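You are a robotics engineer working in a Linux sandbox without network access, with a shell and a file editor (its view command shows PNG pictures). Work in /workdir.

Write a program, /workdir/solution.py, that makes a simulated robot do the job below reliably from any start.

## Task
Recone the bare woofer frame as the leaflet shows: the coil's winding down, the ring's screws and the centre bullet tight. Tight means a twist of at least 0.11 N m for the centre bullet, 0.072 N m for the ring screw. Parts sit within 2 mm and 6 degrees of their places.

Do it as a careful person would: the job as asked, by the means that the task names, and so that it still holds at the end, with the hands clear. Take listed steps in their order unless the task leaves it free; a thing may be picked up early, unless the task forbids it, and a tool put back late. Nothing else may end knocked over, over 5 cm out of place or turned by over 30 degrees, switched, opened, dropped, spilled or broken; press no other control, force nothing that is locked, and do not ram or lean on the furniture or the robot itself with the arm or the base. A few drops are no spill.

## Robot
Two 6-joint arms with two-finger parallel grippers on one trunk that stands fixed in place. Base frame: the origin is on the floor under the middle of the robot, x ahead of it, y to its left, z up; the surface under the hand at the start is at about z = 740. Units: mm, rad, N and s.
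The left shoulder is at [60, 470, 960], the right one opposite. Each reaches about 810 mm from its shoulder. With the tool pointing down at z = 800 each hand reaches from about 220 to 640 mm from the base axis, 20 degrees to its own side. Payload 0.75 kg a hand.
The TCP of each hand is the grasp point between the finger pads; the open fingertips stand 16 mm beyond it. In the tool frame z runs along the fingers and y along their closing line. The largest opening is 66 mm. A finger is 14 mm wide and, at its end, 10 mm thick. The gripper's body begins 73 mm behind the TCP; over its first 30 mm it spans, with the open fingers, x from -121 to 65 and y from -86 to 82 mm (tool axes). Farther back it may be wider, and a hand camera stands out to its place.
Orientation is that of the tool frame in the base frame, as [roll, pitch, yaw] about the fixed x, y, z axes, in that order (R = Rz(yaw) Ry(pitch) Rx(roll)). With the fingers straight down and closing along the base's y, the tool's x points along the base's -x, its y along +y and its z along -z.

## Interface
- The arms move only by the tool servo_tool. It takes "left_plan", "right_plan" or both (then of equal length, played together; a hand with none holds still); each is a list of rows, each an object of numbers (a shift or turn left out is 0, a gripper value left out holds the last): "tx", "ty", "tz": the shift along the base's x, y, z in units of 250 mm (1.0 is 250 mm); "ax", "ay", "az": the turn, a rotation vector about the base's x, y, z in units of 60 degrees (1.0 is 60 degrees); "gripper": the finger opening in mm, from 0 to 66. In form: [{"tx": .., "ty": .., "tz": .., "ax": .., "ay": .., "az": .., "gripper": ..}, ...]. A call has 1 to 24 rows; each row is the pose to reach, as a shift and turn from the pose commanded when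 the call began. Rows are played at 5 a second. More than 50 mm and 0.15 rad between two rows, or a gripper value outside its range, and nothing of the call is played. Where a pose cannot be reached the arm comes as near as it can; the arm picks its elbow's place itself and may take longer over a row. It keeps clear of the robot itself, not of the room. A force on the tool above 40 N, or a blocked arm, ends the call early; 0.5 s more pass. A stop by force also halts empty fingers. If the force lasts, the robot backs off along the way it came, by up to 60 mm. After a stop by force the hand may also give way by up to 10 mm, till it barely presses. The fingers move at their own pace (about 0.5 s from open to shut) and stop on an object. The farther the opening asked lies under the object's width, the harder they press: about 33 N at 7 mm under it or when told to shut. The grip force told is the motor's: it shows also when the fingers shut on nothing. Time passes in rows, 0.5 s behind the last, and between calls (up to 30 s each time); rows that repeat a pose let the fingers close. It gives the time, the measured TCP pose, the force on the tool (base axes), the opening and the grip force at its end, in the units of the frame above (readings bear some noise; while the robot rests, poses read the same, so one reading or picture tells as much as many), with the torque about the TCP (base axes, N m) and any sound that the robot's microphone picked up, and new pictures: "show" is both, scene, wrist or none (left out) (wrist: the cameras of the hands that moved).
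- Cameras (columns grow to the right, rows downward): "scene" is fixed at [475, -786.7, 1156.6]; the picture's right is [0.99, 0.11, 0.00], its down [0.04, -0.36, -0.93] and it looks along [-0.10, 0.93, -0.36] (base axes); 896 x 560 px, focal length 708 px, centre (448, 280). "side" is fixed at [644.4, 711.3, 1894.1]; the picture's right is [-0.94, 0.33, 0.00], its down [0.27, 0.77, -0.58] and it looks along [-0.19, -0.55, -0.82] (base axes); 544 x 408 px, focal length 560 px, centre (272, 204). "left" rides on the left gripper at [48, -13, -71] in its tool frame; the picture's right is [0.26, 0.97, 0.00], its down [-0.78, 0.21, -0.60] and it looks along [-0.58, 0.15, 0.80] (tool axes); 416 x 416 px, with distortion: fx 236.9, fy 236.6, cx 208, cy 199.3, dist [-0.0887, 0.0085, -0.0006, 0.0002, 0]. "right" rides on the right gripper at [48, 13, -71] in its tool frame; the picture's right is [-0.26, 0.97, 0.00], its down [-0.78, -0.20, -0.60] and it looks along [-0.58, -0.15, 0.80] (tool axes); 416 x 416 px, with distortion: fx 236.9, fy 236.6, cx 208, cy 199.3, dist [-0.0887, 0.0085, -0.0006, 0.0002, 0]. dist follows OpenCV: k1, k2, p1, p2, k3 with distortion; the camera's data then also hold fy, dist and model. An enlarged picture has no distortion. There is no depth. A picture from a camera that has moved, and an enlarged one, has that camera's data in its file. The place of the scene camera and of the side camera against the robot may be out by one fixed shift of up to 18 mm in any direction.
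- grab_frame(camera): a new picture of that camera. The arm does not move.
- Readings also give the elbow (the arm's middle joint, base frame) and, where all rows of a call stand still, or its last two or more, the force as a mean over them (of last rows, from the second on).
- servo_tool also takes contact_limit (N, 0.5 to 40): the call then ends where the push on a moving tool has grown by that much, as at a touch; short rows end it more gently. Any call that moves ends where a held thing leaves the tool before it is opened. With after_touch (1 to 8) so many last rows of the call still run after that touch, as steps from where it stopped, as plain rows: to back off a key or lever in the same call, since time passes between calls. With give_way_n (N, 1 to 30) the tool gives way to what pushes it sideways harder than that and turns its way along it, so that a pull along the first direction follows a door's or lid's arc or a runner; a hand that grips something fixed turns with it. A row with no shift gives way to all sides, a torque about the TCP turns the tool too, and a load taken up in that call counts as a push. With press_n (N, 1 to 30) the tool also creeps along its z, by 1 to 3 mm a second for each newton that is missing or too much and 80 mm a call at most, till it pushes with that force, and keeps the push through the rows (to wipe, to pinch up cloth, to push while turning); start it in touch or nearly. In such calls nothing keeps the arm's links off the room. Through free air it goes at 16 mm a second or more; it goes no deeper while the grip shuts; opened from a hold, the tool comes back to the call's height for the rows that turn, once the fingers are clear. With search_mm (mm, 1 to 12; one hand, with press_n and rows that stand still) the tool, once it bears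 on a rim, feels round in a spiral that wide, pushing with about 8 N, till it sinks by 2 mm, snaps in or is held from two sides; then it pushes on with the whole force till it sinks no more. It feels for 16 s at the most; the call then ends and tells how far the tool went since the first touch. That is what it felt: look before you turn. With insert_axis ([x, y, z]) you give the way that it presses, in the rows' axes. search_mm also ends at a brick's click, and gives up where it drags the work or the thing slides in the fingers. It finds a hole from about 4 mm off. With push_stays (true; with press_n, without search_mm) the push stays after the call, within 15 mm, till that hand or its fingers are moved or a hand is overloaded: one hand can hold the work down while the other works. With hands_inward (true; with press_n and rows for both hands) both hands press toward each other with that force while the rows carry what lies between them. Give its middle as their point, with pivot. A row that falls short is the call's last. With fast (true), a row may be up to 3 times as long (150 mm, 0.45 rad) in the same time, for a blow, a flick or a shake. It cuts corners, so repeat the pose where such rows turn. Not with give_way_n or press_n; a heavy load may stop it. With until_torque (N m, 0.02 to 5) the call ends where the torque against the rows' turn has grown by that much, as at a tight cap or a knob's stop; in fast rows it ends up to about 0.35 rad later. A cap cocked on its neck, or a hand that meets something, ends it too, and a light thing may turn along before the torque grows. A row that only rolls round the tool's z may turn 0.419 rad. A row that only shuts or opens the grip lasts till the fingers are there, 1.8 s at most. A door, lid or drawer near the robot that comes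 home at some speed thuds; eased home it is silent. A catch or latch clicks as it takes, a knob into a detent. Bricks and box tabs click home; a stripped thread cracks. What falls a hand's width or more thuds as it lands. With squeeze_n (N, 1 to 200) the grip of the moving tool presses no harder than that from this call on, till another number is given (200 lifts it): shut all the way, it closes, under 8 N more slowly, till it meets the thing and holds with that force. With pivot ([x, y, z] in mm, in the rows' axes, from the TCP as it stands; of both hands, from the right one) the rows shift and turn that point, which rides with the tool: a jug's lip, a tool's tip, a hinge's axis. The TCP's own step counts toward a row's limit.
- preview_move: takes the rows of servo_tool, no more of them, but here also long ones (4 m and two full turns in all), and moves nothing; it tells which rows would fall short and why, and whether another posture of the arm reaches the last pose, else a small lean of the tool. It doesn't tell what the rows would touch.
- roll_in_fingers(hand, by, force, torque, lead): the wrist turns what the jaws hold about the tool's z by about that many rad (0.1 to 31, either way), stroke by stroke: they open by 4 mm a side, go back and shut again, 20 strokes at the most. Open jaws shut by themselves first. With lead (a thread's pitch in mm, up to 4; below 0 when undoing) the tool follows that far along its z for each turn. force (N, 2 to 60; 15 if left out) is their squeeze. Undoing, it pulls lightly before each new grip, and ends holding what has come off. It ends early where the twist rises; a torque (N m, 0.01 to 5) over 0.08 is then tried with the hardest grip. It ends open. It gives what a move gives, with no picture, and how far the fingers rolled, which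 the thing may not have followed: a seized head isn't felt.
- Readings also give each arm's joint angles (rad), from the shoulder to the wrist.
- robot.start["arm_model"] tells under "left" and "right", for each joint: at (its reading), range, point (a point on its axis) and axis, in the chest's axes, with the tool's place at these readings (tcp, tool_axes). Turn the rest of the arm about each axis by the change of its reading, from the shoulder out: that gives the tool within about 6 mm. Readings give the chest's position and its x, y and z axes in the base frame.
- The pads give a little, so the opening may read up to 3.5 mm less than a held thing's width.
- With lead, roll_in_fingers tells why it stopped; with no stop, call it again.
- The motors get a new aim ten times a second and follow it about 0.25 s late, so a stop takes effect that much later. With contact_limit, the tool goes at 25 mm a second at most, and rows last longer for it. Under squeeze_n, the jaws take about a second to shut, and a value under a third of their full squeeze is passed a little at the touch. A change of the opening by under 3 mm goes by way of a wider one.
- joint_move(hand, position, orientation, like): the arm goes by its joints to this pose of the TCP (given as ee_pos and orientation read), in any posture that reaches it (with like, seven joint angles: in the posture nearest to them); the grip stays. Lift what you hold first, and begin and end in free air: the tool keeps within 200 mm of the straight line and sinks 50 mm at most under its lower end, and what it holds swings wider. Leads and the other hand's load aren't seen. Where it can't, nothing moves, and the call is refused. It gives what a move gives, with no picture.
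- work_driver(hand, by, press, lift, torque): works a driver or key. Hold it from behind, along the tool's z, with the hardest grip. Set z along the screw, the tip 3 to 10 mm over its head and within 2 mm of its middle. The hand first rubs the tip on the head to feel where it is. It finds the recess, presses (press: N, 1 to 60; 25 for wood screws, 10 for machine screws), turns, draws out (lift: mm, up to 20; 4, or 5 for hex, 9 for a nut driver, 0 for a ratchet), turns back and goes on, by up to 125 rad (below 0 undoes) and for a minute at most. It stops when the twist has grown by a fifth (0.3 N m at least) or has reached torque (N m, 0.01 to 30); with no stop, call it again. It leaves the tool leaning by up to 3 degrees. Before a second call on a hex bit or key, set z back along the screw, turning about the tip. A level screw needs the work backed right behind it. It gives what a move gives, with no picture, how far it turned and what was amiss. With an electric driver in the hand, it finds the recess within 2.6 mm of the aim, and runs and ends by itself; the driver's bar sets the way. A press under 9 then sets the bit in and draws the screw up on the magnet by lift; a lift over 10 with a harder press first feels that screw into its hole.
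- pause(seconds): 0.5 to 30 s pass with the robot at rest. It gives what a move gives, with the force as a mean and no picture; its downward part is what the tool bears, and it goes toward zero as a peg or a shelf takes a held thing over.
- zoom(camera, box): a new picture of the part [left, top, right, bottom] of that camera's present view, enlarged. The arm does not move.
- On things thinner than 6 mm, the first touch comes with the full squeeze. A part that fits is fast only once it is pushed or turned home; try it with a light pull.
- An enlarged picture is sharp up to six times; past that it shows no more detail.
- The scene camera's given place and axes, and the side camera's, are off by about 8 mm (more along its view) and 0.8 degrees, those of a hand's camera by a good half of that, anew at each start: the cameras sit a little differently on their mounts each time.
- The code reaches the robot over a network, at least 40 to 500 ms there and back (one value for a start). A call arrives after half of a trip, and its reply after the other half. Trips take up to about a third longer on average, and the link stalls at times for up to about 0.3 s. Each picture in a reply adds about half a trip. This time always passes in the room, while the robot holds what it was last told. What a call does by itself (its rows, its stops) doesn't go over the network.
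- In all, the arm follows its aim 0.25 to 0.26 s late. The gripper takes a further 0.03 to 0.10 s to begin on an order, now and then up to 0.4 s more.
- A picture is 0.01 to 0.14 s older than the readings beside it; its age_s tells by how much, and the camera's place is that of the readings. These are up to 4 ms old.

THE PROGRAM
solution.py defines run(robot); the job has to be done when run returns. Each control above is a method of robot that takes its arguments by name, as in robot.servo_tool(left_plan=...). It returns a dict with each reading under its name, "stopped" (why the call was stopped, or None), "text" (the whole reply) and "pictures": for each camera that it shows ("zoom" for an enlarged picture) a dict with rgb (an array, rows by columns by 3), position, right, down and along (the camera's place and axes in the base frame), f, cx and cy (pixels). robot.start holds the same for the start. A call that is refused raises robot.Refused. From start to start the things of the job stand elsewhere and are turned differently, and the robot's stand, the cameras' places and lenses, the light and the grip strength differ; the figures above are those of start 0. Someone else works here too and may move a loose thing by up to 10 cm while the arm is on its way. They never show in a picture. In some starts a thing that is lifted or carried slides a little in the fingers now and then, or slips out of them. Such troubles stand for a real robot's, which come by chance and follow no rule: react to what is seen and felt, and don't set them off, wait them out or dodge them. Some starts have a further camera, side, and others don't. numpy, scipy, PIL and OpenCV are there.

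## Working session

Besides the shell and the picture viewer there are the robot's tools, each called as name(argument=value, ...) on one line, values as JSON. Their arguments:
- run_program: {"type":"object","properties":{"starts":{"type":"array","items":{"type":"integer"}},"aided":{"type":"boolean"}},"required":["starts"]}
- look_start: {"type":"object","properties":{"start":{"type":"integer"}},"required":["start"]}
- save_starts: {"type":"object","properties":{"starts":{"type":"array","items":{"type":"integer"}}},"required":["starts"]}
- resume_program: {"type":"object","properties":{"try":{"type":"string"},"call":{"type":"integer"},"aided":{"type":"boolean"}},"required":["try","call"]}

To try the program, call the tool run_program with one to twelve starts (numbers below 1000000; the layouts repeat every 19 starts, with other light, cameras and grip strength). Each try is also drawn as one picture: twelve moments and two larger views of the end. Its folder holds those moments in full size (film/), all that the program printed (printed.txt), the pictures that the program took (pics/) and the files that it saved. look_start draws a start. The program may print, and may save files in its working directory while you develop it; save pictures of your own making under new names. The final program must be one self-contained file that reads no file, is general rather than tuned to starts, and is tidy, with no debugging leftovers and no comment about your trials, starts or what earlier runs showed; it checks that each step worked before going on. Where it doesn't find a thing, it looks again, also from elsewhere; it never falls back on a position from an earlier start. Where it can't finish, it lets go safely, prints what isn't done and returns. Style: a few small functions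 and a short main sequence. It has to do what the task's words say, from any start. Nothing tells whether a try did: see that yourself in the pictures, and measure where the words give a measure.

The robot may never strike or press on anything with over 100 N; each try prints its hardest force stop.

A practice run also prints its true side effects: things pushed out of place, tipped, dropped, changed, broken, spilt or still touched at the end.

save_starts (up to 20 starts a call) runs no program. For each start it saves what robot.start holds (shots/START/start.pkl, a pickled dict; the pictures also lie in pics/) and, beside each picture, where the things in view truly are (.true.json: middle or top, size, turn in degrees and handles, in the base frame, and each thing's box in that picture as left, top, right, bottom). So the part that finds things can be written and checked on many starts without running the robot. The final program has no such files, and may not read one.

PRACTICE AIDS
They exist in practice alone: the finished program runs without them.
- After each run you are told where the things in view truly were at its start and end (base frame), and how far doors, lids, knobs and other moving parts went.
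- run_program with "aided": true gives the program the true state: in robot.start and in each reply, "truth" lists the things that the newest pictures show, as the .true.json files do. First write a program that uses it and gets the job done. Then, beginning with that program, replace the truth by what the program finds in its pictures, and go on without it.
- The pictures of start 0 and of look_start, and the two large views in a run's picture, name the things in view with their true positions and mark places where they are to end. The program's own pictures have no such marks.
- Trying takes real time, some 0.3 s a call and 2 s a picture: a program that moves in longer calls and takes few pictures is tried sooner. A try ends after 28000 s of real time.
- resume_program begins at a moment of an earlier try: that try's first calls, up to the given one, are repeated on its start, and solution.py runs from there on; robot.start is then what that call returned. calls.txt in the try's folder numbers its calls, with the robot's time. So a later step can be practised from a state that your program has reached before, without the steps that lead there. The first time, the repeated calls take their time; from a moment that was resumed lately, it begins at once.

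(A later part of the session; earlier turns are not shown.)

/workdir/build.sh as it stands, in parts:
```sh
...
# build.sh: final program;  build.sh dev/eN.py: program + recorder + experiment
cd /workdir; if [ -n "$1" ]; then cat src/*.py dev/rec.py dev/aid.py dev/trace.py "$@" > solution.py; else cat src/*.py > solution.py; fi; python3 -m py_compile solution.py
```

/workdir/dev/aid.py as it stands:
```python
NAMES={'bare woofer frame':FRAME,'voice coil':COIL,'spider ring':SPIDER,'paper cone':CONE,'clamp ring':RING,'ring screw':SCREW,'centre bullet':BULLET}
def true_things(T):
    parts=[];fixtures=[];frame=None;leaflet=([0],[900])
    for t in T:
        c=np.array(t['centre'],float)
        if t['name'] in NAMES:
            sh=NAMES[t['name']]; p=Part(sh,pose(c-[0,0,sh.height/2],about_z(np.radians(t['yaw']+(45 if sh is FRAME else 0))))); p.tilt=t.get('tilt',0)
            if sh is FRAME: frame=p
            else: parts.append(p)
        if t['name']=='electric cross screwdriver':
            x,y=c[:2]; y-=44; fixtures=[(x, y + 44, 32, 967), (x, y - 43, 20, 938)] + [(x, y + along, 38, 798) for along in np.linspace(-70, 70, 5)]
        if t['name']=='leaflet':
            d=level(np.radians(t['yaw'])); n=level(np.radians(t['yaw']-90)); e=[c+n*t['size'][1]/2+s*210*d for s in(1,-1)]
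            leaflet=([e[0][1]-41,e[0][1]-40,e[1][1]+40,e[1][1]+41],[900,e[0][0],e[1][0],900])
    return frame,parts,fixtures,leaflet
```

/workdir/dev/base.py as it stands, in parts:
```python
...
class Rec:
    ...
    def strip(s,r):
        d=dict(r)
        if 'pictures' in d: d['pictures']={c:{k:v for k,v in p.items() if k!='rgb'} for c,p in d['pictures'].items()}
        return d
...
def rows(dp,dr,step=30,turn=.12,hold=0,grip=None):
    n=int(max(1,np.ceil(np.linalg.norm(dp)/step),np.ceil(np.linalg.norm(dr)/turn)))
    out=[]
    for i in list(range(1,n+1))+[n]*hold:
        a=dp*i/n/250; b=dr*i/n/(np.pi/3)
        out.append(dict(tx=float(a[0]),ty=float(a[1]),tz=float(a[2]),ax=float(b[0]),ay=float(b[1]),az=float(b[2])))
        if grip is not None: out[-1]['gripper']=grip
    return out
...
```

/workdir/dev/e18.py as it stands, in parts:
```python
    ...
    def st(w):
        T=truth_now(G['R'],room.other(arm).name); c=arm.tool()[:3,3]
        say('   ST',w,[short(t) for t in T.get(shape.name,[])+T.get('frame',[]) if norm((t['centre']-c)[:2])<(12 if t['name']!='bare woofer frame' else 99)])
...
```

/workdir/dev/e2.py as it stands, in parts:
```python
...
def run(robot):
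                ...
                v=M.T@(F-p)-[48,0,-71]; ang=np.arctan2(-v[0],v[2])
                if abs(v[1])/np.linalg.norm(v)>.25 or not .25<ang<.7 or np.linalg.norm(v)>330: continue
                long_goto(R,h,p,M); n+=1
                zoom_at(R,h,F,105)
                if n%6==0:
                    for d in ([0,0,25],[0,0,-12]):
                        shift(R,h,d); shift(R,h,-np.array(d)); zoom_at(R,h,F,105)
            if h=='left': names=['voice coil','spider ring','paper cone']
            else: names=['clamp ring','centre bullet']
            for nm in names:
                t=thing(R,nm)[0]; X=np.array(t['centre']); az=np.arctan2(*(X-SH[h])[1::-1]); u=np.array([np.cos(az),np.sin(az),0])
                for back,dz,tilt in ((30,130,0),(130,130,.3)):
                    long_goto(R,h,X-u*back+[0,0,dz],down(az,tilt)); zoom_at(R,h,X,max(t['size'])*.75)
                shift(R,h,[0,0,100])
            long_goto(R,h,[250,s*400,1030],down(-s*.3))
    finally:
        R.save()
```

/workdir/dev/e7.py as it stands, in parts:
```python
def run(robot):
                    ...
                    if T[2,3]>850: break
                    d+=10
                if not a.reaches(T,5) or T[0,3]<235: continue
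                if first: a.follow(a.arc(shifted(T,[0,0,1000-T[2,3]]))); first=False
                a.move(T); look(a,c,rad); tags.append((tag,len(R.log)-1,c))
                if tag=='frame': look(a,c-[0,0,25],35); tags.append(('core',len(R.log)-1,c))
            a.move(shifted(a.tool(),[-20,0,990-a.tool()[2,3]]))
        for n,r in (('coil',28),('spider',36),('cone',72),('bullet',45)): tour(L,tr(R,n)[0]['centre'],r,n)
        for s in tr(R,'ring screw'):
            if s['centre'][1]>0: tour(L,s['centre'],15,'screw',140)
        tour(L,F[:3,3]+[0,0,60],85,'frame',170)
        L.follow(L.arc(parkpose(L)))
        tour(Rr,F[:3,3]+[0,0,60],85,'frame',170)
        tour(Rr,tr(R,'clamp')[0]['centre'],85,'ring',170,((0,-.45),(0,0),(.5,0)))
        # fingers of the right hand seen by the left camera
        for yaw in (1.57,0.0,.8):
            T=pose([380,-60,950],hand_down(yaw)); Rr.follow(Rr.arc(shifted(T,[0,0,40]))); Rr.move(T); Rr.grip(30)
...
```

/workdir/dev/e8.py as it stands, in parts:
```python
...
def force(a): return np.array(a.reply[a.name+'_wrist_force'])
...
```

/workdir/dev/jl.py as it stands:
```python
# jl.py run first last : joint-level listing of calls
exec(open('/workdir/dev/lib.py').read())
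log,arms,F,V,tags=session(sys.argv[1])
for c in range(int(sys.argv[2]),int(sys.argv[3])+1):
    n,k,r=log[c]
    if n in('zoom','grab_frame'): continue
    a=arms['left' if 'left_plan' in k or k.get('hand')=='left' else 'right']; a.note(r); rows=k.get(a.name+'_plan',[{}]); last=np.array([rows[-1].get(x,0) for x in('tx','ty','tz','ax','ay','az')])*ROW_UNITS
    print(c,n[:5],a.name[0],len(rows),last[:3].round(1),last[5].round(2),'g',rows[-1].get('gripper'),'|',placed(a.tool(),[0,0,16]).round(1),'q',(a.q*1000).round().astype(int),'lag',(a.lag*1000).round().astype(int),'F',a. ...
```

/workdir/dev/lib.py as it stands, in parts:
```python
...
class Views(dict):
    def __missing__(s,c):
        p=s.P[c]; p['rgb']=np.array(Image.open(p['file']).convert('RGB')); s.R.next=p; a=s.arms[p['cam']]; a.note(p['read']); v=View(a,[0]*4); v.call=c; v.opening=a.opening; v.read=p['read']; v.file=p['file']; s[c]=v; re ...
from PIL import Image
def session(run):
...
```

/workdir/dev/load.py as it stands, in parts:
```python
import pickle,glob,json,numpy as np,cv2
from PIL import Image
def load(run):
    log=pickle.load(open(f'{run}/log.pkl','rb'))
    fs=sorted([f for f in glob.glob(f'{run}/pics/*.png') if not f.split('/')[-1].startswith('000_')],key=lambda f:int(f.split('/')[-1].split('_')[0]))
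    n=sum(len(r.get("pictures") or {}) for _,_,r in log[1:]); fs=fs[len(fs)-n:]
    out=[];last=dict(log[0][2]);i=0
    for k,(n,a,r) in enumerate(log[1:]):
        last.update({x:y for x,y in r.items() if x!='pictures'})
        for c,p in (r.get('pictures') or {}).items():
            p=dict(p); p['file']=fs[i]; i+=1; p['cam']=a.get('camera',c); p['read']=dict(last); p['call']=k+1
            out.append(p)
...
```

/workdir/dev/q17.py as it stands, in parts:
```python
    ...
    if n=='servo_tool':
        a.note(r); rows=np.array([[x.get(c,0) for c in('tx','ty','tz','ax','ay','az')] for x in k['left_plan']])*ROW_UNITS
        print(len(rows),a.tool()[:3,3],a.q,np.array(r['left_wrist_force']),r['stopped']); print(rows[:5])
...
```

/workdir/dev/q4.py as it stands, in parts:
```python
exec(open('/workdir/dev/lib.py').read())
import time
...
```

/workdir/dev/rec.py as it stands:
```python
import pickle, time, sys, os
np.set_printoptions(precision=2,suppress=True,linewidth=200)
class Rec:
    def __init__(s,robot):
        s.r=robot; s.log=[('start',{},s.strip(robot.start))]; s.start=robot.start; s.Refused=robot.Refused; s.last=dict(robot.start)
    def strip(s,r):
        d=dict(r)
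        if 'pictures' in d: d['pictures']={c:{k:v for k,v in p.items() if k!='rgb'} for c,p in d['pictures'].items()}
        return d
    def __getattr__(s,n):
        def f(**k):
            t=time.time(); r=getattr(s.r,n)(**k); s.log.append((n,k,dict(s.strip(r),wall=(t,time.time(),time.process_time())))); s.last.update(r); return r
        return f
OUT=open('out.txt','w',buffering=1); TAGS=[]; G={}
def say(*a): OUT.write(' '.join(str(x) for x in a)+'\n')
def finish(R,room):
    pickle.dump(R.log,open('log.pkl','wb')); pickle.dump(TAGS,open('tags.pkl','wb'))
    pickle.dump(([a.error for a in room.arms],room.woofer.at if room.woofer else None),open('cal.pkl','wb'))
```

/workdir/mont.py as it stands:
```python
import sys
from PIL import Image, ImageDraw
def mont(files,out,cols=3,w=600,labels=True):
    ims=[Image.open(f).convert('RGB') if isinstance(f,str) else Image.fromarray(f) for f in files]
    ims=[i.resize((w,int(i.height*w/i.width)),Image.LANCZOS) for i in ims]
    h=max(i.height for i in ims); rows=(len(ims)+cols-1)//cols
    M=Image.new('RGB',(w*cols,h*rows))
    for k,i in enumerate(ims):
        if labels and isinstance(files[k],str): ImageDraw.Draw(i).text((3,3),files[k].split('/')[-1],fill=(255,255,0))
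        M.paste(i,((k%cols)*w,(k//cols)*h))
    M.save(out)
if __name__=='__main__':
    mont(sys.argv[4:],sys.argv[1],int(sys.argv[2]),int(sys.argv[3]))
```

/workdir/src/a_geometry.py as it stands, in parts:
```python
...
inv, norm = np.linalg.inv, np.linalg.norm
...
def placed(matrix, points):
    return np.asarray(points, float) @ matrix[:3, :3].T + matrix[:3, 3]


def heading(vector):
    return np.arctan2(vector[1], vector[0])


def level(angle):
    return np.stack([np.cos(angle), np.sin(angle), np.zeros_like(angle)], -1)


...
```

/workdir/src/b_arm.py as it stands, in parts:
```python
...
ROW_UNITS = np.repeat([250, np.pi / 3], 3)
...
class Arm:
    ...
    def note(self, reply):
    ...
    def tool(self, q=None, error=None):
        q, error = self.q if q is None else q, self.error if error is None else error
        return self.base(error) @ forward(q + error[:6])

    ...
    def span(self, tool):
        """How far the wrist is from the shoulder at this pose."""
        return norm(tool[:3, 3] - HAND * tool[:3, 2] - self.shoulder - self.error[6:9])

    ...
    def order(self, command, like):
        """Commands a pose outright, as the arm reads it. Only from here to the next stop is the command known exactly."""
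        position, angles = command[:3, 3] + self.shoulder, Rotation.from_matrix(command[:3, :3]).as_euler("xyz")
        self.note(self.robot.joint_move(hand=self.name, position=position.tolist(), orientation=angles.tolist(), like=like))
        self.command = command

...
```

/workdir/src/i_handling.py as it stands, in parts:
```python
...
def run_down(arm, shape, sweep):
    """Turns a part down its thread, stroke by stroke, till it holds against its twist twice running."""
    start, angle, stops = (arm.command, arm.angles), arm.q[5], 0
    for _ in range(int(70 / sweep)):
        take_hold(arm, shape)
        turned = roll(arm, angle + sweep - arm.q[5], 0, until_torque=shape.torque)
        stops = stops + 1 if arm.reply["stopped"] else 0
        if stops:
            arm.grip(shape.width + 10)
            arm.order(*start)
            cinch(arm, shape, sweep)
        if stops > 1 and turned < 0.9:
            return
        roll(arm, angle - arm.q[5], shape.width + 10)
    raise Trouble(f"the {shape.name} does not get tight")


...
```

```bash
cd /workdir && python3 - <<'E'
def sub(f,a,b):
    s=open(f).read(); assert s.count(a)==1,(f,a,s.count(a)); open(f,'w').write(s.replace(a,b))
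sub('dev/rec.py',"""{c:{k:v for k,v in p.items() if k!='rgb'} for c,p in d['pictures'].items()}""","""{c:dict({k:v for k,v in p.items() if k!='rgb'},**({'jpg':cv2.imencode('.jpg',p['rgb'][...,::-1],[cv2.IMWRITE_JPEG_QUALITY,94,cv2.IMWRITE_JPEG_SAMPLING_FACTOR,cv2.IMWRITE_JPEG_SAMPLING_FACTOR_444])[1].tobytes()} if c=='zoom' else {})) for c,p in d['pictures'].items()}""")
open('dev/load.py','w').write('''import pickle,glob,json,numpy as np,cv2
from PIL import Image
def load(run):
    log=pickle.load(open(f'{run}/log.pkl','rb')); out=[];last=dict(log[0][2])
    for k,(n,a,r) in enumerate(log[1:]):
        last.update({x:y for x,y in r.items() if x!='pictures'})
        for c,p in (r.get('pictures') or {}).items():
            p=dict(p); p['cam']=a.get('camera',c); p['read']=dict(last); p['call']=k+1
            out.append(p)
    return log,out
''')
sub('dev/lib.py',"p['rgb']=np.array(Image.open(p['file']).convert('RGB'));","p['rgb']=cv2.imdecode(np.frombuffer(p['jpg'],np.uint8),1)[...,::-1].copy();")
sub('dev/lib.py'," v.file=p['file'];","")
E
python3 -c "
import cv2,numpy as np
print(cv2.__version__, len(cv2.imencode('.jpg',cv2.imread('start0/pics/000_left.png'),[cv2.IMWRITE_JPEG_QUALITY,94,cv2.IMWRITE_JPEG_SAMPLING_FACTOR,cv2.IMWRITE_JPEG_SAMPLING_FACTOR_444])[1]))"
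python3 dev/jl.py 028_start10 395 424; python3 - <<'E'
import pickle
log=pickle.load(open('/workdir/runs/028_start10/log.pkl','rb'))
for c in range(411,430):
    n,k,r=log[c]
    T=[t for t in r.get('truth',[]) if 'frame' in t['name']]
    print(c,n,r.get('clock'),[(t['centre'],t['yaw']) for t in T],r.get('stopped'))
E
```

```text
4.12.0 68942
395 servo r 4 [ -2.3  -1.3 -42.9] -0.01 g None | [336.8 -24.5 833.7] q [ 1026   703  1219   -26  1189 -1837] lag [ 1 14  8  0 -5  0] F [3 4 5] M [-0.3   0.18  0.04] 18.9 
396 joint r 1 [0. 0. 0.] 0.0 g None | [336.3 -25.1 831.1] q [ 1026   706  1222   -25  1186 -1840] lag [ 0 14  5 -1  2  0] F [-1 -1  3] M [ 0.15 -0.03 -0.03] 18.9 
397 servo r 2 [ 0.7 -0.5 -9.3] -0.0 g None | [335.4 -26.5 821. ] q [ 1026   720  1232   -25  1170 -1839] lag [-1 17  9 -2 -4  0] F [2 4 6] M [-0.25  0.21 -0.04] 18.9 
398 servo r 2 [ 1.2  0.1 -4.2] -0.0 g None | [335.5 -26.5 816.3] q [ 1025   730  1230   -25  1166 -1840] lag [-2 16  4 -2 -5  0] F [-2  0  5] M [-0.27  0.26 -0.04] 18.9 
399 servo r 2 [ 1.1  0.1 -1.8] -0.0 g None | [335.7 -27.7 813. ] q [ 1024   736  1231   -25  1164 -1841] lag [ 1 12 -6 -1 -5  0] F [ -6 -10   2] M [-0.28  0.21 -0.06] 18.9 
400 servo r 2 [1.  0.7 0. ] -0.0 g None | [336.3 -27.4 812.6] q [ 1024   738  1228   -26  1165 -1839] lag [ 1 19 -8 -2  2  0] F [-10 -18   2] M [ 0.15  0.02 -0.01] 18.7 
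401 servo r 2 [0.7 0.5 0. ] -0.0 g None | [338.2 -26.1 812.3] q [ 1022   739  1228   -26  1155 -1843] lag [ 0 15  2  4 -5  0] F [-2 -2  4] M [-0.38  0.07  0.04] 18.7 
402 servo r 2 [0. 0. 0.] 0.0 g 0.0 | [338.4 -26.  812.3] q [ 1022   739  1227   -28  1155 -1834] lag [-1 28 12 -5 -4  0] F [2 4 8] M [-0.18  0.32 -0.05] 8.2 
403 servo r 11 [0. 0. 0.] -3.59 g 0.0 | [337.1 -26.  812.4] q [1023  741 1224  -25 1162  108] lag [ 0  3  0 -4  4  0] F [-1 -2  0] M [ 0.31 -0.02 -0.05] 8.2 STOP
404 servo r 2 [0. 0. 0.] 0.0 g 18.6 | [337.8 -26.6 812.4] q [1021  739 1227  -23 1160   97] lag [0 5 0 0 0 0] F [-1 -2  1] M [-0.03  0.02  0.03] 19.3 
405 joint r 1 [0. 0. 0.] 0.0 g None | [340.4 -25.7 812.5] q [ 1020   741  1223   -30  1154 -1832] lag [ 2 14  0 -2 -1  0] F [-2 -6  3] M [-0.05  0.09 -0.09] 18.9 
407 servo r 2 [0. 0. 0.] 0.0 g 0.0 | [340.1 -26.  812.6] q [ 1020   740  1224   -28  1155 -1835] lag [ 1 14 -8  1  5  0] F [ -9 -16   0] M [ 0.31 -0.22  0.03] 8.1 
408 servo r 4 [0. 0. 0.] -0.6 g 0.0 | [339.1 -26.8 812.4] q [ 1020   741  1223   -27  1162 -1254] lag [ 0 42 14  3  3  0] F [ 0 -1 10] M [ 0.14 -0.2   0.08] 8.1 
409 servo r 4 [0. 0. 0.] -0.6 g 0.0 | [338.1 -26.4 812.4] q [1022  741 1222  -26 1163 -654] lag [-4 29  8  1  3  0] F [-3 -2  6] M [ 0.2  -0.12  0.06] 8.1 
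410 servo r 4 [0. 0. 0.] -0.6 g 0.0 | [336.7 -25.7 812.4] q [1025  740 1225  -26 1161  -58] lag [-3 21  6  0  4  0] F [-2 -2  4] M [ 0.29 -0.05  0.25] 8.1 
412 servo r 7 [0. 0. 0.] 1.78 g 18.6 | [341.3 -26.7 812.4] q [ 1018   741  1222   -31  1156 -1812] lag [ 3 10 -1 -1 -4  0] F [-2 -5  2] M [-0.28  0.18 -0.06] 19.2 
413 servo r 2 [0. 0. 0.] 0.0 g 0.0 | [342.1 -25.8 812.5] q [ 1017   742  1222   -30  1152 -1823] lag [ 1 16  2  0  5  0] F [-2 -5  3] M [ 0.31 -0.19  0.03] 7.8 
414 servo r 11 [0. 0. 0.] -3.58 g 0.0 | [335.5 -20.6 812.4] q [1030  742 1222  -21 1147 1742] lag [-4  1  6 -2 -5  0] F [3 9 2] M [-0.3   0.31  0.05] 7.8 
415 servo r 11 [0. 0. 0.] 3.58 g 18.6 | [336.  -23.5 811.1] q [ 1025   742  1226   -18  1151 -1819] lag [-5 13 -3 -2  5  0] F [-8 -8  1] M [ 0.32 -0.18 -0.2 ] 20.3 
416 servo r 2 [0. 0. 0.] 0.0 g 0.0 | [335.6 -24.1 811.1] q [ 1026   743  1225   -21  1155 -1811] lag [-5 15 -4 -7  5  0] F [-10 -10   2] M [ 0.41 -0.08 -0.33] 17.3 
417 servo r 3 [-2.3  3.7  7. ] 0.0 g None | [335.6 -23.9 811.1] q [ 1026   742  1227   -20  1152 -1812] lag [ 0 -5  3  0 -5  0] F [3 6 0] M [-0.37  0.13 -0.24] 17.3 
418 servo r 2 [0. 0. 0.] 0.0 g 29.3 | [336.  -23.3 811.1] q [ 1026   743  1225   -19  1151 -1827] lag [ 0 -6  2 -4 -4  0] F [3 5 0] M [-0.23  0.27 -0.1 ] 29.7 
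419 servo r 8 [-0.2  1.4 75.5] -0.0 g None | [335.8 -23.9 871.7] q [ 1027   676  1134   -19  1320 -1831] lag [ -2 -34 -13   2   4   0] F [ -1  -1 -10] M [ 0.24 -0.23  0.02] 29.7 
420 servo r 11 [-54.9 -64.7 159.1] 0.56 g None | [ 299.6  -83.1 1045.6] q [ 1336   149  1557  -731  1295 -1978] lag [  1 -26   8  -4  -2   0] F [ 5 18  3] M [-0.07  0.17 -0.14] 29.7 
421 servo r 3 [-0.8 -1.6 -0.8] -0.0 g None | [ 299.   -85.  1045.8] q [ 1343   135  1583  -751  1280 -1962] lag [  2 -26   8  -4  -4   0] F [ 5 19  4] M [-0.25  0.19 -0.2 ] 29.7 
423 servo r 7 [   1.7 -135.6   -2.3] -0.01 g None | [ 298.8 -219.4 1048.3] q [ 1225  -287  2045  -751  1170 -2007] lag [ -2 -20   8   3  -5   0] F [ 2 13  4] M [-0.29 -0.08 -0.22] 29.7 
411 grab_frame None [([384.0, 27.0, 776.0], -85.0)] None
412 servo_tool 618.0 [([383.0, 27.0, 776.0], -85.0)] None
413 servo_tool 619.3 [([383.0, 26.0, 776.0], -85.0)] None
414 servo_tool 623.6 [([384.0, 27.0, 776.0], -84.0)] None
415 servo_tool 627.3 [([292.0, -73.0, 776.0], 80.0)] None
416 servo_tool 628.7 [([298.0, -80.0, 776.0], 90.0)] None
417 servo_tool 630.0 [([298.0, -80.0, 776.0], 90.0)] None
418 servo_tool 631.3 [([298.0, -80.0, 776.0], 90.0)] None
419 servo_tool 633.7 [([298.0, -80.0, 776.0], 90.0)] None
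420 servo_tool 636.6 [([298.0, -80.0, 776.0], 90.0)] None
421 servo_tool 637.9 [([298.0, -80.0, 776.0], 90.0)] None
422 zoom None [([298.0, -80.0, 776.0], 90.0)] None
423 servo_tool 640.3 [([298.0, -80.0, 776.0], 90.0)] None
424 zoom None [([298.0, -80.0, 776.0], 90.0)] None
425 servo_tool 643.0 [([298.0, -80.0, 776.0], 90.0)] None
426 zoom None [([298.0, -80.0, 776.0], 90.0)] None
427 servo_tool 648.6 [([298.0, -80.0, 776.0], 90.0)] None
428 servo_tool 650.0 [([298.0, -80.0, 776.0], 90.0)] None
429 servo_tool 655.3 [([298.0, -80.0, 776.0], 90.0)] None
```

```bash
cd /workdir && cat > dev/st.py <<'E'
# st.py run [first last]: strokes, compactly: tip (axis) against the true screw, in radial/tangential of the arm
exec(open('/workdir/dev/lib.py').read())
log,arms,F,V,tags=session(sys.argv[1]); lo,hi=(int(sys.argv[2]),int(sys.argv[3])) if len(sys.argv)>2 else (0,9999)
off=F[:3,3]*0; on=False; out=[]
for c,(n,k,r) in enumerate(log):
    if n in('zoom','grab_frame','start','pause') or not lo<=c<=hi: continue
    a=arms['left' if 'left_plan' in k or k.get('hand')=='left' else 'right']; q5=a.q[5]; a.note(r); rows=k.get(a.name+'_plan',[{}]); last=np.array([rows[-1].get(x,0) for x in('tx','ty','tz','ax','ay','az')])*ROW_UNITS
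    tip=placed(a.tool(),[0,0,16]); S=[t for t in r.get('truth',[]) if t['name'] in('ring screw','centre bullet') and t['centre'][2]>790 and norm((t['centre']-tip)[:2])<30]
    Fr=[t for t in r.get('truth',[]) if 'frame' in t['name']]
    if n=='joint_move' and not on: on=True; print('--',c,a.name,'tilt',round(np.degrees(np.arccos(min(1,-a.tool()[2,2])))),'span',round(a.span(a.tool())))
    if tip[2]>850: on=False
    if on and S and (abs(last[5])>.05 or n=='joint_move'):
        u=level(heading(tip-a.shoulder)); d=tip-S[0]['centre']; g=rows[-1].get('gripper')
        print(c,'J' if n[0]=='j' else 'T' if 'until_torque' in k else 'c' if g==0 else 'b','%.1f'%(a.q[5]-q5),'S' if r['stopped'] else '','r%.1f t%.1f z%.1f'%(d@u,np.cross(u,d)[2],tip[2]),'tw%.2f'%a.twist,'Fz%.0f'%a.force[2],'o%.1f'%a.opening,'|',int(S[0]['centre'][2]),int(S[0]['yaw']),*(['F',*map(int,Fr[0]['centre'][:2]),int(Fr[0]['yaw'])] if Fr else []))
E
python3 dev/st.py 028_start8 0 700 | head -120
```

```text
-- 533 right tilt 0 span 494
533 J 0.0  r-1.3 t-0.4 z832.3 tw-0.03 Fz4 o18.9 | 813 -92 F 368 -79 85
540 T 0.9 S r-1.1 t-1.3 z812.6 tw-0.08 Fz1 o8.2 | 812 -143 F 368 -79 86
542 J -0.9  r-0.8 t-3.6 z812.5 tw-0.13 Fz3 o19.2 | 812 -142 F 368 -79 86
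545 c 0.6  r-1.4 t-3.3 z812.7 tw0.24 Fz4 o8.0 | 812 -173 F 369 -79 86
547 b -0.5  r-1.6 t-3.0 z812.3 tw-0.04 Fz5 o19.0 | 812 -173 F 369 -79 87
549 T 0.2 S r-1.4 t-2.9 z812.5 tw-0.04 Fz1 o8.0 | 812 177 F 369 -79 86
551 J -0.2  r-1.6 t-3.3 z812.4 tw-0.14 Fz4 o19.4 | 812 178 F 369 -79 86
554 c 0.6  r-1.1 t-2.3 z812.3 tw0.23 Fz6 o7.9 | 812 145 F 369 -80 86
-- 617 right tilt 0 span 521
617 J -0.0  r-1.9 t1.0 z828.4 tw-0.01 Fz4 o18.4 | 813 41 F 370 -78 84
625 T 0.8 S r0.1 t0.2 z812.6 tw-0.04 Fz0 o7.8 | 813 -4 F 370 -78 84
627 J -0.8  r0.1 t-2.6 z812.5 tw-0.04 Fz4 o19.1 | 813 -4 F 370 -78 84
630 c 0.6  r-1.1 t-2.4 z812.4 tw0.18 Fz6 o7.8 | 812 -33 F 369 -78 83
631 c 0.6  r-2.1 t-2.1 z812.4 tw0.12 Fz4 o7.8 | 812 -67 F 369 -78 83
632 c 0.6  r-2.0 t-1.3 z812.4 tw0.07 Fz9 o7.8 | 812 -101 F 369 -78 83
633 c 0.6  r-1.9 t-0.5 z812.8 tw0.08 Fz4 o7.9 | 812 -135 F 369 -78 83
634 c 0.6  r-1.3 t0.2 z812.5 tw0.06 Fz8 o7.9 | 812 -169 F 369 -78 83
635 c 0.6  r0.1 t0.9 z812.5 tw-0.02 Fz6 o7.8 | 812 156 F 369 -78 83
637 b -3.6  r0.8 t-3.1 z812.4 tw-0.14 Fz6 o18.9 | 812 157 F 368 -78 84
639 T 1.2 S r-2.1 t-1.8 z812.6 tw-0.03 Fz-0 o8.0 | 812 86 F 367 -78 81
641 J -1.2  r-1.6 t-4.9 z812.7 tw-0.02 Fz6 o19.1 | 812 86 F 367 -78 81
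644 c 0.6  r-1.1 t-3.9 z812.6 tw0.16 Fz9 o8.1 | 812 53 F 367 -78 82
645 c 0.6  r-2.6 t-2.2 z812.6 tw0.15 Fz7 o8.0 | 812 21 F 366 -78 81
646 c 0.6  r-3.7 t-1.1 z812.5 tw0.02 Fz4 o8.0 | 812 -13 F 366 -78 80
647 c 0.6  r-3.2 t0.9 z812.4 tw0.04 Fz2 o8.1 | 812 -47 F 366 -78 80
648 c 0.6  r-2.3 t1.7 z812.5 tw0.08 Fz4 o8.0 | 812 -81 F 366 -78 80
649 c 0.6  r0.1 t1.7 z812.6 tw0.13 Fz2 o8.0 | 812 -115 F 366 -78 81
651 b -3.6  r1.1 t-4.8 z812.3 tw-0.05 Fz8 o19.1 | 811 -115 F 366 -78 82
653 T 0.7 S r-2.5 t-5.2 z812.6 tw-0.04 Fz-1 o7.9 | 811 -156 F 364 -78 79
655 J -0.7  r-2.4 t-9.2 z812.6 tw-0.04 Fz5 o19.2 | 811 -156 F 363 -78 79
658 c 0.6  r-2.4 t-7.6 z812.7 tw0.25 Fz9 o8.0 | 811 172 F 360 -78 77
```

```bash
cd /workdir && python3 dev/st.py 026_start5 | head -36;  python3 dev/st.py 028_start6 0 640 | head -60
```

```text
-- 219 right tilt 0 span 558
219 J 0.0  r4.3 t-3.8 z827.3 tw0.00 Fz4 o18.8 | 813 86 F 373 55 -95
227 T 3.6  r6.4 t-1.6 z812.0 tw0.06 Fz1 o18.7 | 813 86 F 373 55 -95
228 b -3.6  r6.1 t-3.4 z812.0 tw-0.01 Fz4 o18.8 | 813 86 F 373 55 -95
230 T 3.6  r6.2 t1.9 z811.8 tw0.01 Fz3 o18.7 | 813 86 F 373 55 -95
231 b -3.6  r5.9 t-8.5 z811.9 tw-0.08 Fz2 o19.0 | 813 85 F 373 55 -95
234 T 1.7 S r5.1 t-3.2 z811.8 tw-0.04 Fz-1 o7.6 | 812 -12 F 373 55 -95
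235 b -1.8  r5.4 t-1.7 z817.6 tw0.05 Fz1 o18.9 | 812 -12 F 373 55 -95
238 T 3.6  r5.4 t-4.4 z817.2 tw0.04 Fz-0 o7.9 | 812 142 F 373 55 -95
239 b -3.6  r5.6 t-1.4 z817.8 tw0.02 Fz1 o18.8 | 812 141 F 373 55 -95
242 T 3.6  r5.8 t-4.1 z816.8 tw-0.00 Fz-0 o7.4 | 811 -67 F 373 55 -95
243 b -3.6  r6.0 t-2.0 z817.9 tw-0.00 Fz-0 o18.1 | 811 -68 F 373 55 -95
246 T 3.6  r5.9 t-4.0 z816.6 tw-0.02 Fz1 o7.5 | 811 74 F 373 55 -95
247 b -3.6  r5.8 t-1.6 z818.0 tw-0.02 Fz-0 o18.5 | 811 74 F 373 55 -95
250 T 3.6  r5.7 t-3.8 z816.1 tw0.01 Fz-0 o8.1 | 811 -130 F 373 55 -95
251 b -3.6  r5.6 t-2.1 z818.0 tw-0.07 Fz0 o19.0 | 811 -130 F 372 55 -95
254 T 3.6  r6.5 t-3.6 z818.4 tw-0.04 Fz0 o0.1 | 810 93 F 372 55 -95
255 b -3.6  r6.7 t-2.0 z817.4 tw-0.02 Fz2 o19.0 | 810 93 F 372 55 -95
258 T 3.6  r6.4 t-3.2 z815.2 tw0.04 Fz-0 o7.3 | 810 -105 F 372 55 -95
259 b -3.6  r6.4 t-1.1 z818.1 tw-0.02 Fz1 o18.6 | 810 -106 F 372 55 -95
262 T 3.6  r6.3 t-3.3 z817.8 tw0.03 Fz1 o0.1 | 809 123 F 372 55 -94
263 b -3.6  r6.4 t-1.5 z817.8 tw0.01 Fz-0 o18.9 | 809 122 F 372 55 -94
266 T 3.6  r6.4 t-3.4 z817.5 tw-0.00 Fz1 o0.0 | 809 -28 F 372 55 -94
267 b -3.6  r6.7 t-1.4 z817.2 tw-0.02 Fz-0 o18.8 | 809 -27 F 371 56 -93
270 T 3.6  r7.5 t-3.2 z817.4 tw0.01 Fz0 o0.0 | 809 -161 F 371 56 -93
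271 b -3.6  r7.4 t-1.4 z817.7 tw-0.02 Fz1 o19.0 | 809 -161 F 371 56 -93
274 T 3.6  r7.4 t-3.1 z817.2 tw-0.03 Fz2 o0.1 | 809 68 F 371 56 -93
275 b -3.6  r6.8 t-1.1 z817.4 tw0.01 Fz1 o19.0 | 809 68 F 371 56 -93
278 T 3.6  r7.5 t-2.9 z817.1 tw0.02 Fz1 o0.1 | 808 -79 F 371 56 -93
279 b -3.6  r7.3 t-1.0 z817.9 tw0.02 Fz-0 o19.0 | 808 -79 F 371 56 -93
282 T 3.6  r7.0 t-3.2 z817.5 tw0.04 Fz1 o0.0 | 808 145 F 371 56 -93
283 b -3.6  r6.9 t-1.4 z817.8 tw0.03 Fz-0 o19.2 | 808 145 F 371 56 -93
286 T 3.6  r6.8 t-2.8 z817.0 tw-0.01 Fz0 o0.0 | 808 73 F 371 56 -93
287 b -3.6  r7.1 t-0.4 z818.1 tw0.02 Fz0 o18.7 | 808 73 F 370 56 -93
290 T 3.6  r6.9 t-3.2 z817.6 tw-0.01 Fz-1 o0.2 | 808 68 F 370 56 -93
291 b -3.6  r7.2 t-1.6 z817.8 tw0.00 Fz-1 o18.8 | 808 68 F 370 56 -93
-- 415 right tilt 1 span 573
415 J -0.0  r-7.8 t0.5 z822.7 tw-0.02 Fz3 o19.0 | 813 22 F 415 -112 -93
427 T 0.9 S r-2.6 t-1.6 z812.4 tw-0.04 Fz-2 o7.7 | 812 -30 F 414 -111 -95
429 J -0.9  r-2.4 t-2.1 z812.4 tw-0.02 Fz2 o18.7 | 812 -30 F 414 -111 -95
432 c 0.6  r-1.7 t-2.0 z812.4 tw0.01 Fz9 o8.0 | 812 -63 F 414 -112 -96
433 c 0.6  r-2.9 t-1.3 z812.5 tw0.20 Fz5 o8.0 | 812 -97 F 413 -110 -98
434 c 0.6  r-3.1 t-0.8 z812.5 tw0.23 Fz6 o8.0 | 812 -130 F 413 -110 -99
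436 b -1.7  r-1.7 t3.4 z811.5 tw-0.03 Fz4 o18.8 | 812 -131 F 413 -110 -99
-- 466 right tilt 0 span 576
466 J 0.0  r-3.1 t-3.0 z830.7 tw-0.01 Fz3 o19.0 | 812 -127 F 416 -113 -94
472 T 2.3 S r-3.8 t0.3 z812.6 tw-0.07 Fz-3 o7.6 | 812 103 F 415 -112 -96
474 J -2.3  r-2.6 t-3.3 z812.4 tw-0.09 Fz2 o19.1 | 812 104 F 415 -112 -96
477 c 0.6  r-2.1 t-2.1 z812.4 tw0.05 Fz3 o7.7 | 812 70 F 415 -113 -96
478 c 0.6  r-3.1 t-1.4 z812.6 tw0.06 Fz8 o7.7 | 812 36 F 415 -113 -96
479 c 0.6  r-2.9 t-0.4 z812.4 tw0.02 Fz8 o7.7 | 812 2 F 415 -112 -96
480 c 0.6  r-3.0 t0.3 z812.6 tw0.13 Fz6 o7.7 | 812 -31 F 411 -106 -105
481 c 0.6  r-1.9 t1.0 z812.6 tw0.06 Fz5 o7.7 | 812 -65 F 410 -105 -106
482 c 0.6  r-0.9 t1.1 z812.7 tw0.10 Fz2 o7.7 | 812 -99 F 410 -106 -106
484 b -3.6  r-0.3 t1.0 z812.5 tw-0.03 Fz8 o19.5 | 812 -100 F 409 -106 -106
486 T 1.7 S r0.2 t-1.0 z812.5 tw-0.01 Fz-2 o8.0 | 811 161 F 410 -107 -105
488 J -1.7  r0.2 t1.0 z812.5 tw-0.03 Fz10 o19.0 | 811 162 F 410 -107 -105
491 c 0.6  r-0.6 t1.2 z812.5 tw0.03 Fz3 o7.6 | 811 130 F 412 -107 -103
492 c 0.6  r-0.2 t0.5 z812.5 tw0.13 Fz3 o7.6 | 811 96 F 411 -108 -104
493 c 0.6  r-0.2 t-0.5 z812.6 tw0.11 Fz5 o7.6 | 811 62 F 411 -108 -104
494 c 0.6  r-0.4 t-1.2 z812.6 tw0.15 Fz2 o7.6 | 811 29 F 411 -108 -104
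495 c 0.6  r-0.9 t-1.3 z812.6 tw0.11 Fz5 o7.6 | 811 -5 F 411 -108 -104
496 c 0.6  r-2.3 t-1.8 z812.6 tw0.06 Fz-0 o7.6 | 811 -40 F 411 -107 -104
498 b -3.6  r-1.1 t3.9 z812.5 tw-0.03 Fz5 o18.9 | 811 -40 F 411 -107 -104
500 T 2.3 S r1.5 t-2.4 z812.7 tw-0.04 Fz0 o8.0 | 811 -174 F 411 -108 -104
502 J -2.3  r1.4 t2.8 z812.5 tw-0.05 Fz7 o18.6 | 811 -174 F 411 -108 -104
505 c 0.6  r-1.1 t1.9 z812.6 tw-0.02 Fz-0 o8.0 | 811 156 F 413 -108 -102
506 c 0.6  r1.5 t1.1 z812.6 tw0.07 Fz-0 o8.0 | 810 122 F 412 -109 -103
507 c 0.6  r1.6 t-0.7 z812.8 tw0.14 Fz0 o8.0 | 810 88 F 412 -109 -103
508 c 0.6  r1.2 t-2.1 z812.6 tw0.14 Fz9 o8.0 | 810 54 F 412 -109 -103
509 c 0.6  r-0.3 t-3.3 z812.6 tw0.06 Fz5 o8.0 | 810 20 F 412 -110 -103
510 c 0.6  r-1.4 t-3.2 z812.7 tw0.02 Fz11 o8.0 | 810 -13 F 412 -109 -103
512 b -3.6  r-0.7 t1.0 z812.5 tw0.02 Fz2 o18.8 | 810 -14 F 412 -109 -103
514 T 2.2 S r0.1 t-1.4 z812.8 tw-0.03 Fz-2 o7.7 | 810 -141 F 412 -110 -102
516 J -2.2  r-1.3 t0.8 z812.5 tw-0.05 Fz0 o18.7 | 810 -140 F 413 -110 -102
519 c 0.6  r-0.9 t1.8 z812.5 tw0.05 Fz2 o7.7 | 810 -173 F 413 -110 -101
520 c 0.6  r0.3 t0.3 z812.5 tw0.11 Fz1 o7.7 | 810 153 F 413 -111 -102
521 c 0.6  r0.8 t-1.2 z812.7 tw0.15 Fz5 o7.7 | 810 118 F 413 -111 -102
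522 c 0.6  r0.6 t-2.1 z812.7 tw0.13 Fz9 o7.7 | 810 84 F 413 -111 -102
523 c 0.6  r-0.6 t-2.7 z812.6 tw0.15 Fz4 o7.7 | 809 50 F 413 -111 -102
524 c 0.6  r-1.5 t-2.6 z812.5 tw0.05 Fz11 o7.7 | 809 16 F 413 -111 -102
526 b -3.6  r-0.1 t1.2 z812.3 tw-0.05 Fz6 o19.4 | 809 15 F 413 -111 -101
528 T 0.1 S r-2.1 t1.3 z812.6 tw-0.05 Fz3 o8.0 | 809 12 F 414 -111 -100
530 J -0.0  r-1.9 t1.3 z812.3 tw-0.12 Fz4 o19.1 | 809 12 F 414 -111 -100
533 c 0.6  r-0.7 t1.5 z812.6 tw0.03 Fz2 o7.9 | 809 -20 F 414 -111 -100
534 c 0.6  r0.4 t0.7 z812.7 tw0.05 Fz0 o7.9 | 809 -55 F 413 -112 -100
535 c 0.6  r0.8 t-0.3 z812.9 tw0.06 Fz4 o7.9 | 809 -89 F 413 -112 -100
536 c 0.6  r0.2 t-1.6 z812.6 tw0.20 Fz6 o7.9 | 809 -123 F 413 -112 -100
537 c 0.6  r-0.5 t-2.0 z812.6 tw0.07 Fz10 o7.9 | 809 -157 F 413 -112 -100
538 c 0.6  r-1.4 t-2.0 z812.5 tw0.01 Fz9 o8.1 | 809 169 F 413 -112 -100
-- 604 right tilt 0 span 530
604 J -0.0  r-1.3 t1.0 z832.4 tw0.02 Fz4 o18.9 | 813 -174 F 416 -108 -99
614 T 0.7 S r-0.7 t0.4 z812.9 tw0.01 Fz0 o7.7 | 813 145 F 416 -108 -99
616 J -0.7  r-2.6 t-0.7 z813.0 tw-0.11 Fz6 o18.9 | 812 144 F 416 -107 -99
619 c 0.6  r-1.1 t-0.6 z812.8 tw0.21 Fz7 o7.7 | 812 110 F 416 -108 -99
620 c 0.6  r-1.0 t-0.3 z812.9 tw0.23 Fz6 o7.7 | 812 75 F 416 -108 -99
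```

```bash
cd /workdir && sed -n '/^< plan.*749/,$p' runs/028_start5/out.txt | cut -c1-200 | head -34; echo ......; sed -n '/^< plan.*749/,$p' runs/028_start7/out.txt | cut -c1-200 | head -40
```

```text
< plan right [318. -53. 749.] tilt 0 span 490 place 2
> pick 359 t 679.9 w 771 cpu 52 right
  fit pick screw [363] [0.53 0.07 0.  ] [0. 0. 0.] 0.96 at [319.  -52.9 749. ] true [314.0, -57.0, 749.0] y-1 t0
  fit pick screw [365] [0.06 0.32 0.  ] [0. 0. 0.] 0.78 at [319.1 -52.6 749. ] true [314.0, -57.0, 749.0] y-1 t0
      c g 366 [ 0.03 -0.16  9.26] 0.3 [-3.9 -5.1  3.8]
      c g 367 [0.61 0.98 5.79] 0.6 [-1.4 -3.2  4.1]
      c g 368 [0.24 0.18 2.99] 0.4 [-0.8 -1.5  5.5]
      c g 369 [ 0.06 -0.44  0.58] 0.3 [-3.  -4.   4.2]
    grip 370 7.8 25.1
    grip 371 7.8 25.3
  fit gauge_grip screw [373] [ 1.29 -2.02  0.  ] [0.4 0.8 0. ] 0.41 at [320.3 -55.2 778.2] true [314.0, -57.0, 779.0] y-1 t1
> insert 374 t 711.3 w 798 cpu 53 right
  fit watch_woofer/s frame [377] [0.01 0.05 0.  ] [0.  0.  0.1] 0.63 at [378.7  55.4 779. ] true [375.0, 52.0, 776.0] y-93 t0
  fit watch_woofer frame [377, 378] [ 0.08 -0.19  0.  ] [0. 0. 0.] 0.72 at [378.8  56.  779. ] true [375.0, 52.0, 776.0] y-93 t0
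  fit gauge_grip screw [379] [ 0.21 -0.06 -0.  ] [0.5 0.4 0. ] 0.49 at [327.9  11.6 847. ] true [321.0, 7.0, 848.0] y91 t1
  fit gauge_grip screw [381] [0.2  0.87 0.01] [-0.  -0.3 -0. ] 0.73 at [328.4  10.  837.5] true [321.0, 4.0, 837.0] y91 t1
      c g 382 [ 0.35 -0.55  5.96] 0.3 [2.1 2.7 6.1]
      c g 383 [ 0.18 -0.37  2.66] 0.3 [1.7 2.9 4.8]
      c g 384 [-0.22 -0.68  0.63] 0.3 [-0.2 -1.6  4.2]
      c g 385 [-0.31 -1.19 -1.29] 0.4 [-4.5 -8.9  3.4]
      c g 386 [-0.41 -1.09 -2.2 ] 0.4 [ -8.7 -16.5   1.7]
      c g 387 [-0.61 -0.88 -2.19] 0.4 [ -7.2 -13.7   2.2]
      c g 388 [-0.56  0.32 -2.41] 0.2 [-0.8 -1.9  5.5]
      c g 389 [-0.56  0.42 -2.51] 0.2 [-1.1 -1.3  3.6]
      c g 390 [-0.45  0.62 -2.5 ] 0.2 [3.  5.8 6.5]
      c g 391 [-0.45  0.62 -2.6 ] 0.1 [1.9 5.8 6.1]
> lower 392 t 737.2 w 834 cpu 54 right
      c l 392 [-0.15  0.92  8.71] 0.3 [-1.   0.4  7.2]
      c l 393 [0.05 1.3  8.7 ] 0.4 [ -5.9 -10.4   6.6]
      c l 394 [-0.05  1.8   8.61] 0.4 [0.4 3.  9. ]
< lower 8.61
  fit watch_woofer/s frame [397] [ 0.01 -0.03  0.  ] [ 0.   0.  -0.2] 0.63 at [378.9  55.1 779. ] true [375.0, 52.0, 776.0] y-93 t0
  fit watch_woofer frame [397, 398] [-0. -0.  0.] [ 0.   0.  -0.3] 0.68 at [378.8  56.  779. ] true [375.0, 52.0, 776.0] y-93 t0
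  fit gauge_grip screw [399] [ 0.43  0.64 -0.  ] [ 0.4  0.1 -0. ] 0.61 at [326.3   9.8 842.1] true [318.0, 3.0, 843.0] y91 t4
......
< plan left [384.  94. 749.] tilt 0 span 500 place 2
> pick 580 t 779.8 w 1128 cpu 52 left
  fit pick screw [585] [-1.14 -0.97  0.  ] [0. 0. 0.] 0.73 at [383.4  93.  749. ] true [381.0, 98.0, 749.0] y-101 t0
  fit pick screw [587] [-0.27 -0.13  0.  ] [0. 0. 0.] 0.85 at [383.1  92.9 749. ] true [381.0, 98.0, 749.0] y-101 t0
      c g 588 [-0.21 -0.19 10.56] 0.3 [ 1.5 -3.6  6. ]
      c g 589 [-1.1   0.83  3.02] 0.3 [-7.1  7.9  2.2]
      c g 590 [-1.59  1.64  0.57] 0.6 [-10.5  11.1   4.5]
      c g 591 [-0.49  1.03  0.22] 0.3 [-5.2  5.5  3.9]
    grip 592 8.3 21.8
    grip 593 8.3 22.3
  fit gauge_grip screw [595] [1.83 0.28 0.  ] [ 2.4  1.8 -0. ] 0.48 at [387.7  90.9 781.8] true [385.0, 95.0, 782.0] y-100 t2
> insert 596 t 810.1 w 1161 cpu 53 left
  fit watch_woofer/s frame [598] [ 0.01 -0.17  0.  ] [0.  0.  0.1] 0.74 at [355.  -51.9 779. ] true [354.0, -48.0, 776.0] y94 t0
  fit watch_woofer frame [598, 599] [-1.1   0.51  0.  ] [0.  0.  0.2] 0.72 at [355.  -52.3 779. ] true [354.0, -48.0, 776.0] y94 t0
  fit gauge_grip screw [600] [ 0.72 -1.78  0.09] [-0.2  0.2 -0. ] 0.54 at [307.3  -6.6 848.2] true [305.0, -2.0, 848.0] y-111 t2
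  fit gauge_grip screw [602] [ 0.74 -0.58  0.06] [ 0.8 -0.2  0. ] 0.67 at [301.8 -10.6 836.9] true [298.0, -5.0, 836.0] y-112 t3
      c g 603 [-1.97 -1.83  9.74] 0.5 [-3.1  6.2  2.5]
      c g 604 [-0.51 -0.62  4.91] 0.8 [-1.7  4.2  4.1]
      c g 605 [-0.3  -0.22  4.1 ] 0.8 [-0.9  1.3  4.7]
      c g 606 [-0.29 -0.71  2.51] 0.8 [ 0.1 -2.3  3.7]
      c g 607 [ 0.02 -0.21  1.2 ] 0.9 [-0.4  1.   4.2]
      c g 608 [ 0.03 -0.1   0.  ] 0.9 [0.2 0.6 5.3]
> lower 609 t 823.3 w 1186 cpu 53 left
      c l 609 [0.15 0.2  9.38] 1.1 [ 0.8 -3.2  6.1]
      c l 610 [0.36 0.2  8.88] 1.1 [-3.9  6.   8. ]
      c l 611 [ 0.94 -1.    8.83] 0.7 [-2.5  3.9  7.5]
      c l 612 [ 1.14 -1.4   8.64] 0.6 [-0.3  2.  10.6]
< lower 8.64
  fit watch_woofer/s frame [615] [-0.01 -0.15  0.  ] [ 0.   0.  -0.3] 0.73 at [354.8 -51.8 779. ] true [354.0, -48.0, 776.0] y94 t0
  fit watch_woofer frame [615, 616] [-0.38  0.18  0.  ] [ 0.   0.  -0.2] 0.76 at [354.6 -52.1 779. ] true [354.0, -48.0, 776.0] y94 t0
  fit gauge_grip screw [617] [ 1.11 -1.3   0.1 ] [-0.9 -0.6  0. ] 0.67 at [305.   -7.6 846.8] true [300.0, 0.0, 847.0] y-111 t5
  fit gauge_grip screw [619] [-0.77  0.91 -0.06] [-2.   0.2 -0. ] 0.65 at [304.4  -5.9 840. ] true [300.0, 0.0, 840.0] y-112 t6
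      c g 620 [0.04 1.84 8.8 ] 2.1 [ 3.1 -4.8  5.5]
      c g 621 [-0.75  1.96  2.55] 1.7 [-2.2  6.   3.9]
      c g 622 [-0.8   2.16  0.01] 1.4 [-5.6 12.9  2.4]
      c g 623 [-0.3   0.56 -1.16] 1.6 [-3.7  6.7  1.8]
      c g 624 [-0.19  0.36 -1.25] 1.7 [-3.9  5.7  2.5]
      c g 625 [ 0.68 -0.14 -1.03] 1.9 [0.  1.8 3.7]
      c g 626 [-0.34 -0.54 -1.43] 1.9 [-0.8  2.5  2.8]
      c g 627 [-0.44 -0.54 -1.53] 1.9 [-0.8  2.6  2.8]
```

```bash
cd /workdir && for s in 2 5 6 7 8 10; do echo "== $s"; grep -E "^< plan.*749|gauge_grip screw|^< lower|TROUBLE [a-z_]* " runs/028_start$s/out.txt | sed -n '/^< plan.*749/,$p' | python3 -c "
import sys,re
o=''
for l in sys.stdin:
    if l.startswith('< plan'): o+='\n'+' '.join(l.split()[2:3]+re.findall(r'tilt \d+',l))+': '
    elif 'gauge' in l:
        m=re.findall(r'\[([^\]]*)\]',l); v=[float(x) for x in m[1].split()]; o+='%.1f/%s '%((v[0]**2+v[1]**2)**.5,l.split('] ')[3].split()[0][1:])
    elif 'lower' in l: o+='L%.0f '%float(l.split()[2])
    else: o+='['+l[10:45].strip()+'] '
print('\n'.join(x[:330] for x in o.split('\n') if x))"; done; grep -h "gauge_grip screw" runs/026_*/out.txt | cut -c1-120
```

```text
== 2
left tilt 0: 0.5/.96 0.2/.77 0.0/.83 L-1 [tighten the fingers missed the scre] [tighten the fingers missed the scre] 
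right tilt 16: 0.9/.69 0.4/.76 1.2/.79 L-0 
left tilt 16: 0.5/.84 0.4/.86 0.2/.82 L-1 [tighten the fingers missed the scre] [tighten the fingers missed the scre] [take_stance no arm can turn the scr] [tighten no arm can turn the screw] [take_stance no arm can turn the scr] [tighten no arm can turn the screw] 
== 5
right tilt 0: 2.4/.41 0.2/.49 0.9/.73 L9 0.8/.61 0.3/.57 L8 1.7/.75 1.2/.63 L8 0.7/.55 1.3/.74 L8 1.6/.7 0.5/.74 L8 1.5/.68 0.9/.81 L6 1.3/.65 1.0/.77 L-4 [check_seated the screw does not sit] [tighten the fingers missed the scre] [tighten the fingers missed the scre] [tighten the fingers missed the scre] [tighten the fingers mi
== 6
right tilt 24: 1.2/.63 1.3/.83 0.4/.97 L-0 [tighten the fingers missed the scre] 
right tilt 8: 0.6/.84 0.2/.77 1.1/.64 L-1 
right tilt 32: 1.1/.8 0.9/.83 0.6/.91 L-0 
right tilt 16: 0.8/.83 1.7/.66 2.1/.7 L9 1.1/.86 0.3/.8 L9 0.4/.75 0.4/.76 L-3 [check_seated the screw does not sit] [tighten the fingers missed the scre] [tighten the fingers missed the scre] [tighten the fingers missed the scre] [tighten the fingers missed the scre] 
== 7
left tilt 0: 1.9/.48 1.9/.54 0.9/.67 L9 1.7/.67 1.2/.65 L8 1.8/.78 1.4/.61 L-3 [check_seated the screw does not sit] [tighten the fingers missed the scre] [tighten the fingers missed the scre] [tighten the fingers missed the scre] [tighten the fingers missed the scre] 
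== 8
right tilt 0: 1.6/.77 2.1/.73 0.6/.47 L-1 
right tilt 0: 1.4/.54 1.3/.55 0.6/.71 L-0 
right tilt 0: 1.0/.78 0.4/.64 0.4/.92 L-1 [tighten the fingers missed the scre] 
right tilt 0: [pick the screw is no longer under t] [e screw is no longer under the hand] 
right tilt 0: [pick the fingers missed the screw] [e fingers missed the screw] 
right tilt 0: [pick the fingers missed the screw] [e fingers missed the screw] 
right tilt 0: [pick the fingers missed the screw] [e fingers missed the screw] 
== 10
right tilt 0: 1.2/.83 1.8/.78 1.4/.5 L0 [tighten the fingers missed the scre] [tighten the fingers missed the scre] [take_stance no arm can turn the scr] [tighten no arm can turn the screw] [take_stance no arm can turn the scr] [tighten no arm can turn the screw] 
  fit gauge_grip screw [196] [ 1.   -0.23  0.01] [-0.  -1.6  0. ] 0.77 at [557.  215.1 776.9] true [562.0, 216.0, 777.0]
  fit gauge_grip screw [203] [-0.78  0.35  0.01] [-0.2 -0.2  0. ] 0.86 at [317.5 140.1 839.8] true [323.0, 140.0, 839.0]
  fit gauge_grip screw [212] [ 0.32 -0.38  0.  ] [-1.8 -0.5 -0. ] 0.98 at [471.7 216.3 779.5] true [473.0, 209.0, 779.0]
  fit gauge_grip screw [220] [ 0.18  0.33 -0.  ] [-0.2  0.3  0. ] 0.86 at [416.7 173.1 838.4] true [417.0, 167.0, 838.0]
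  fit gauge_grip screw [188] [0. 0. 0.] [0. 0. 0.] 0.0 at [318.6 -52.2 780.7] true [314.0, -56.0, 782.0] y-1 t4
  fit gauge_grip screw [196] [1.03 0.66 0.  ] [0.2 0.4 0. ] 0.5 at [326.6  12.4 834.2] true [320.0, 9.0, 835.0] y90 t4
```

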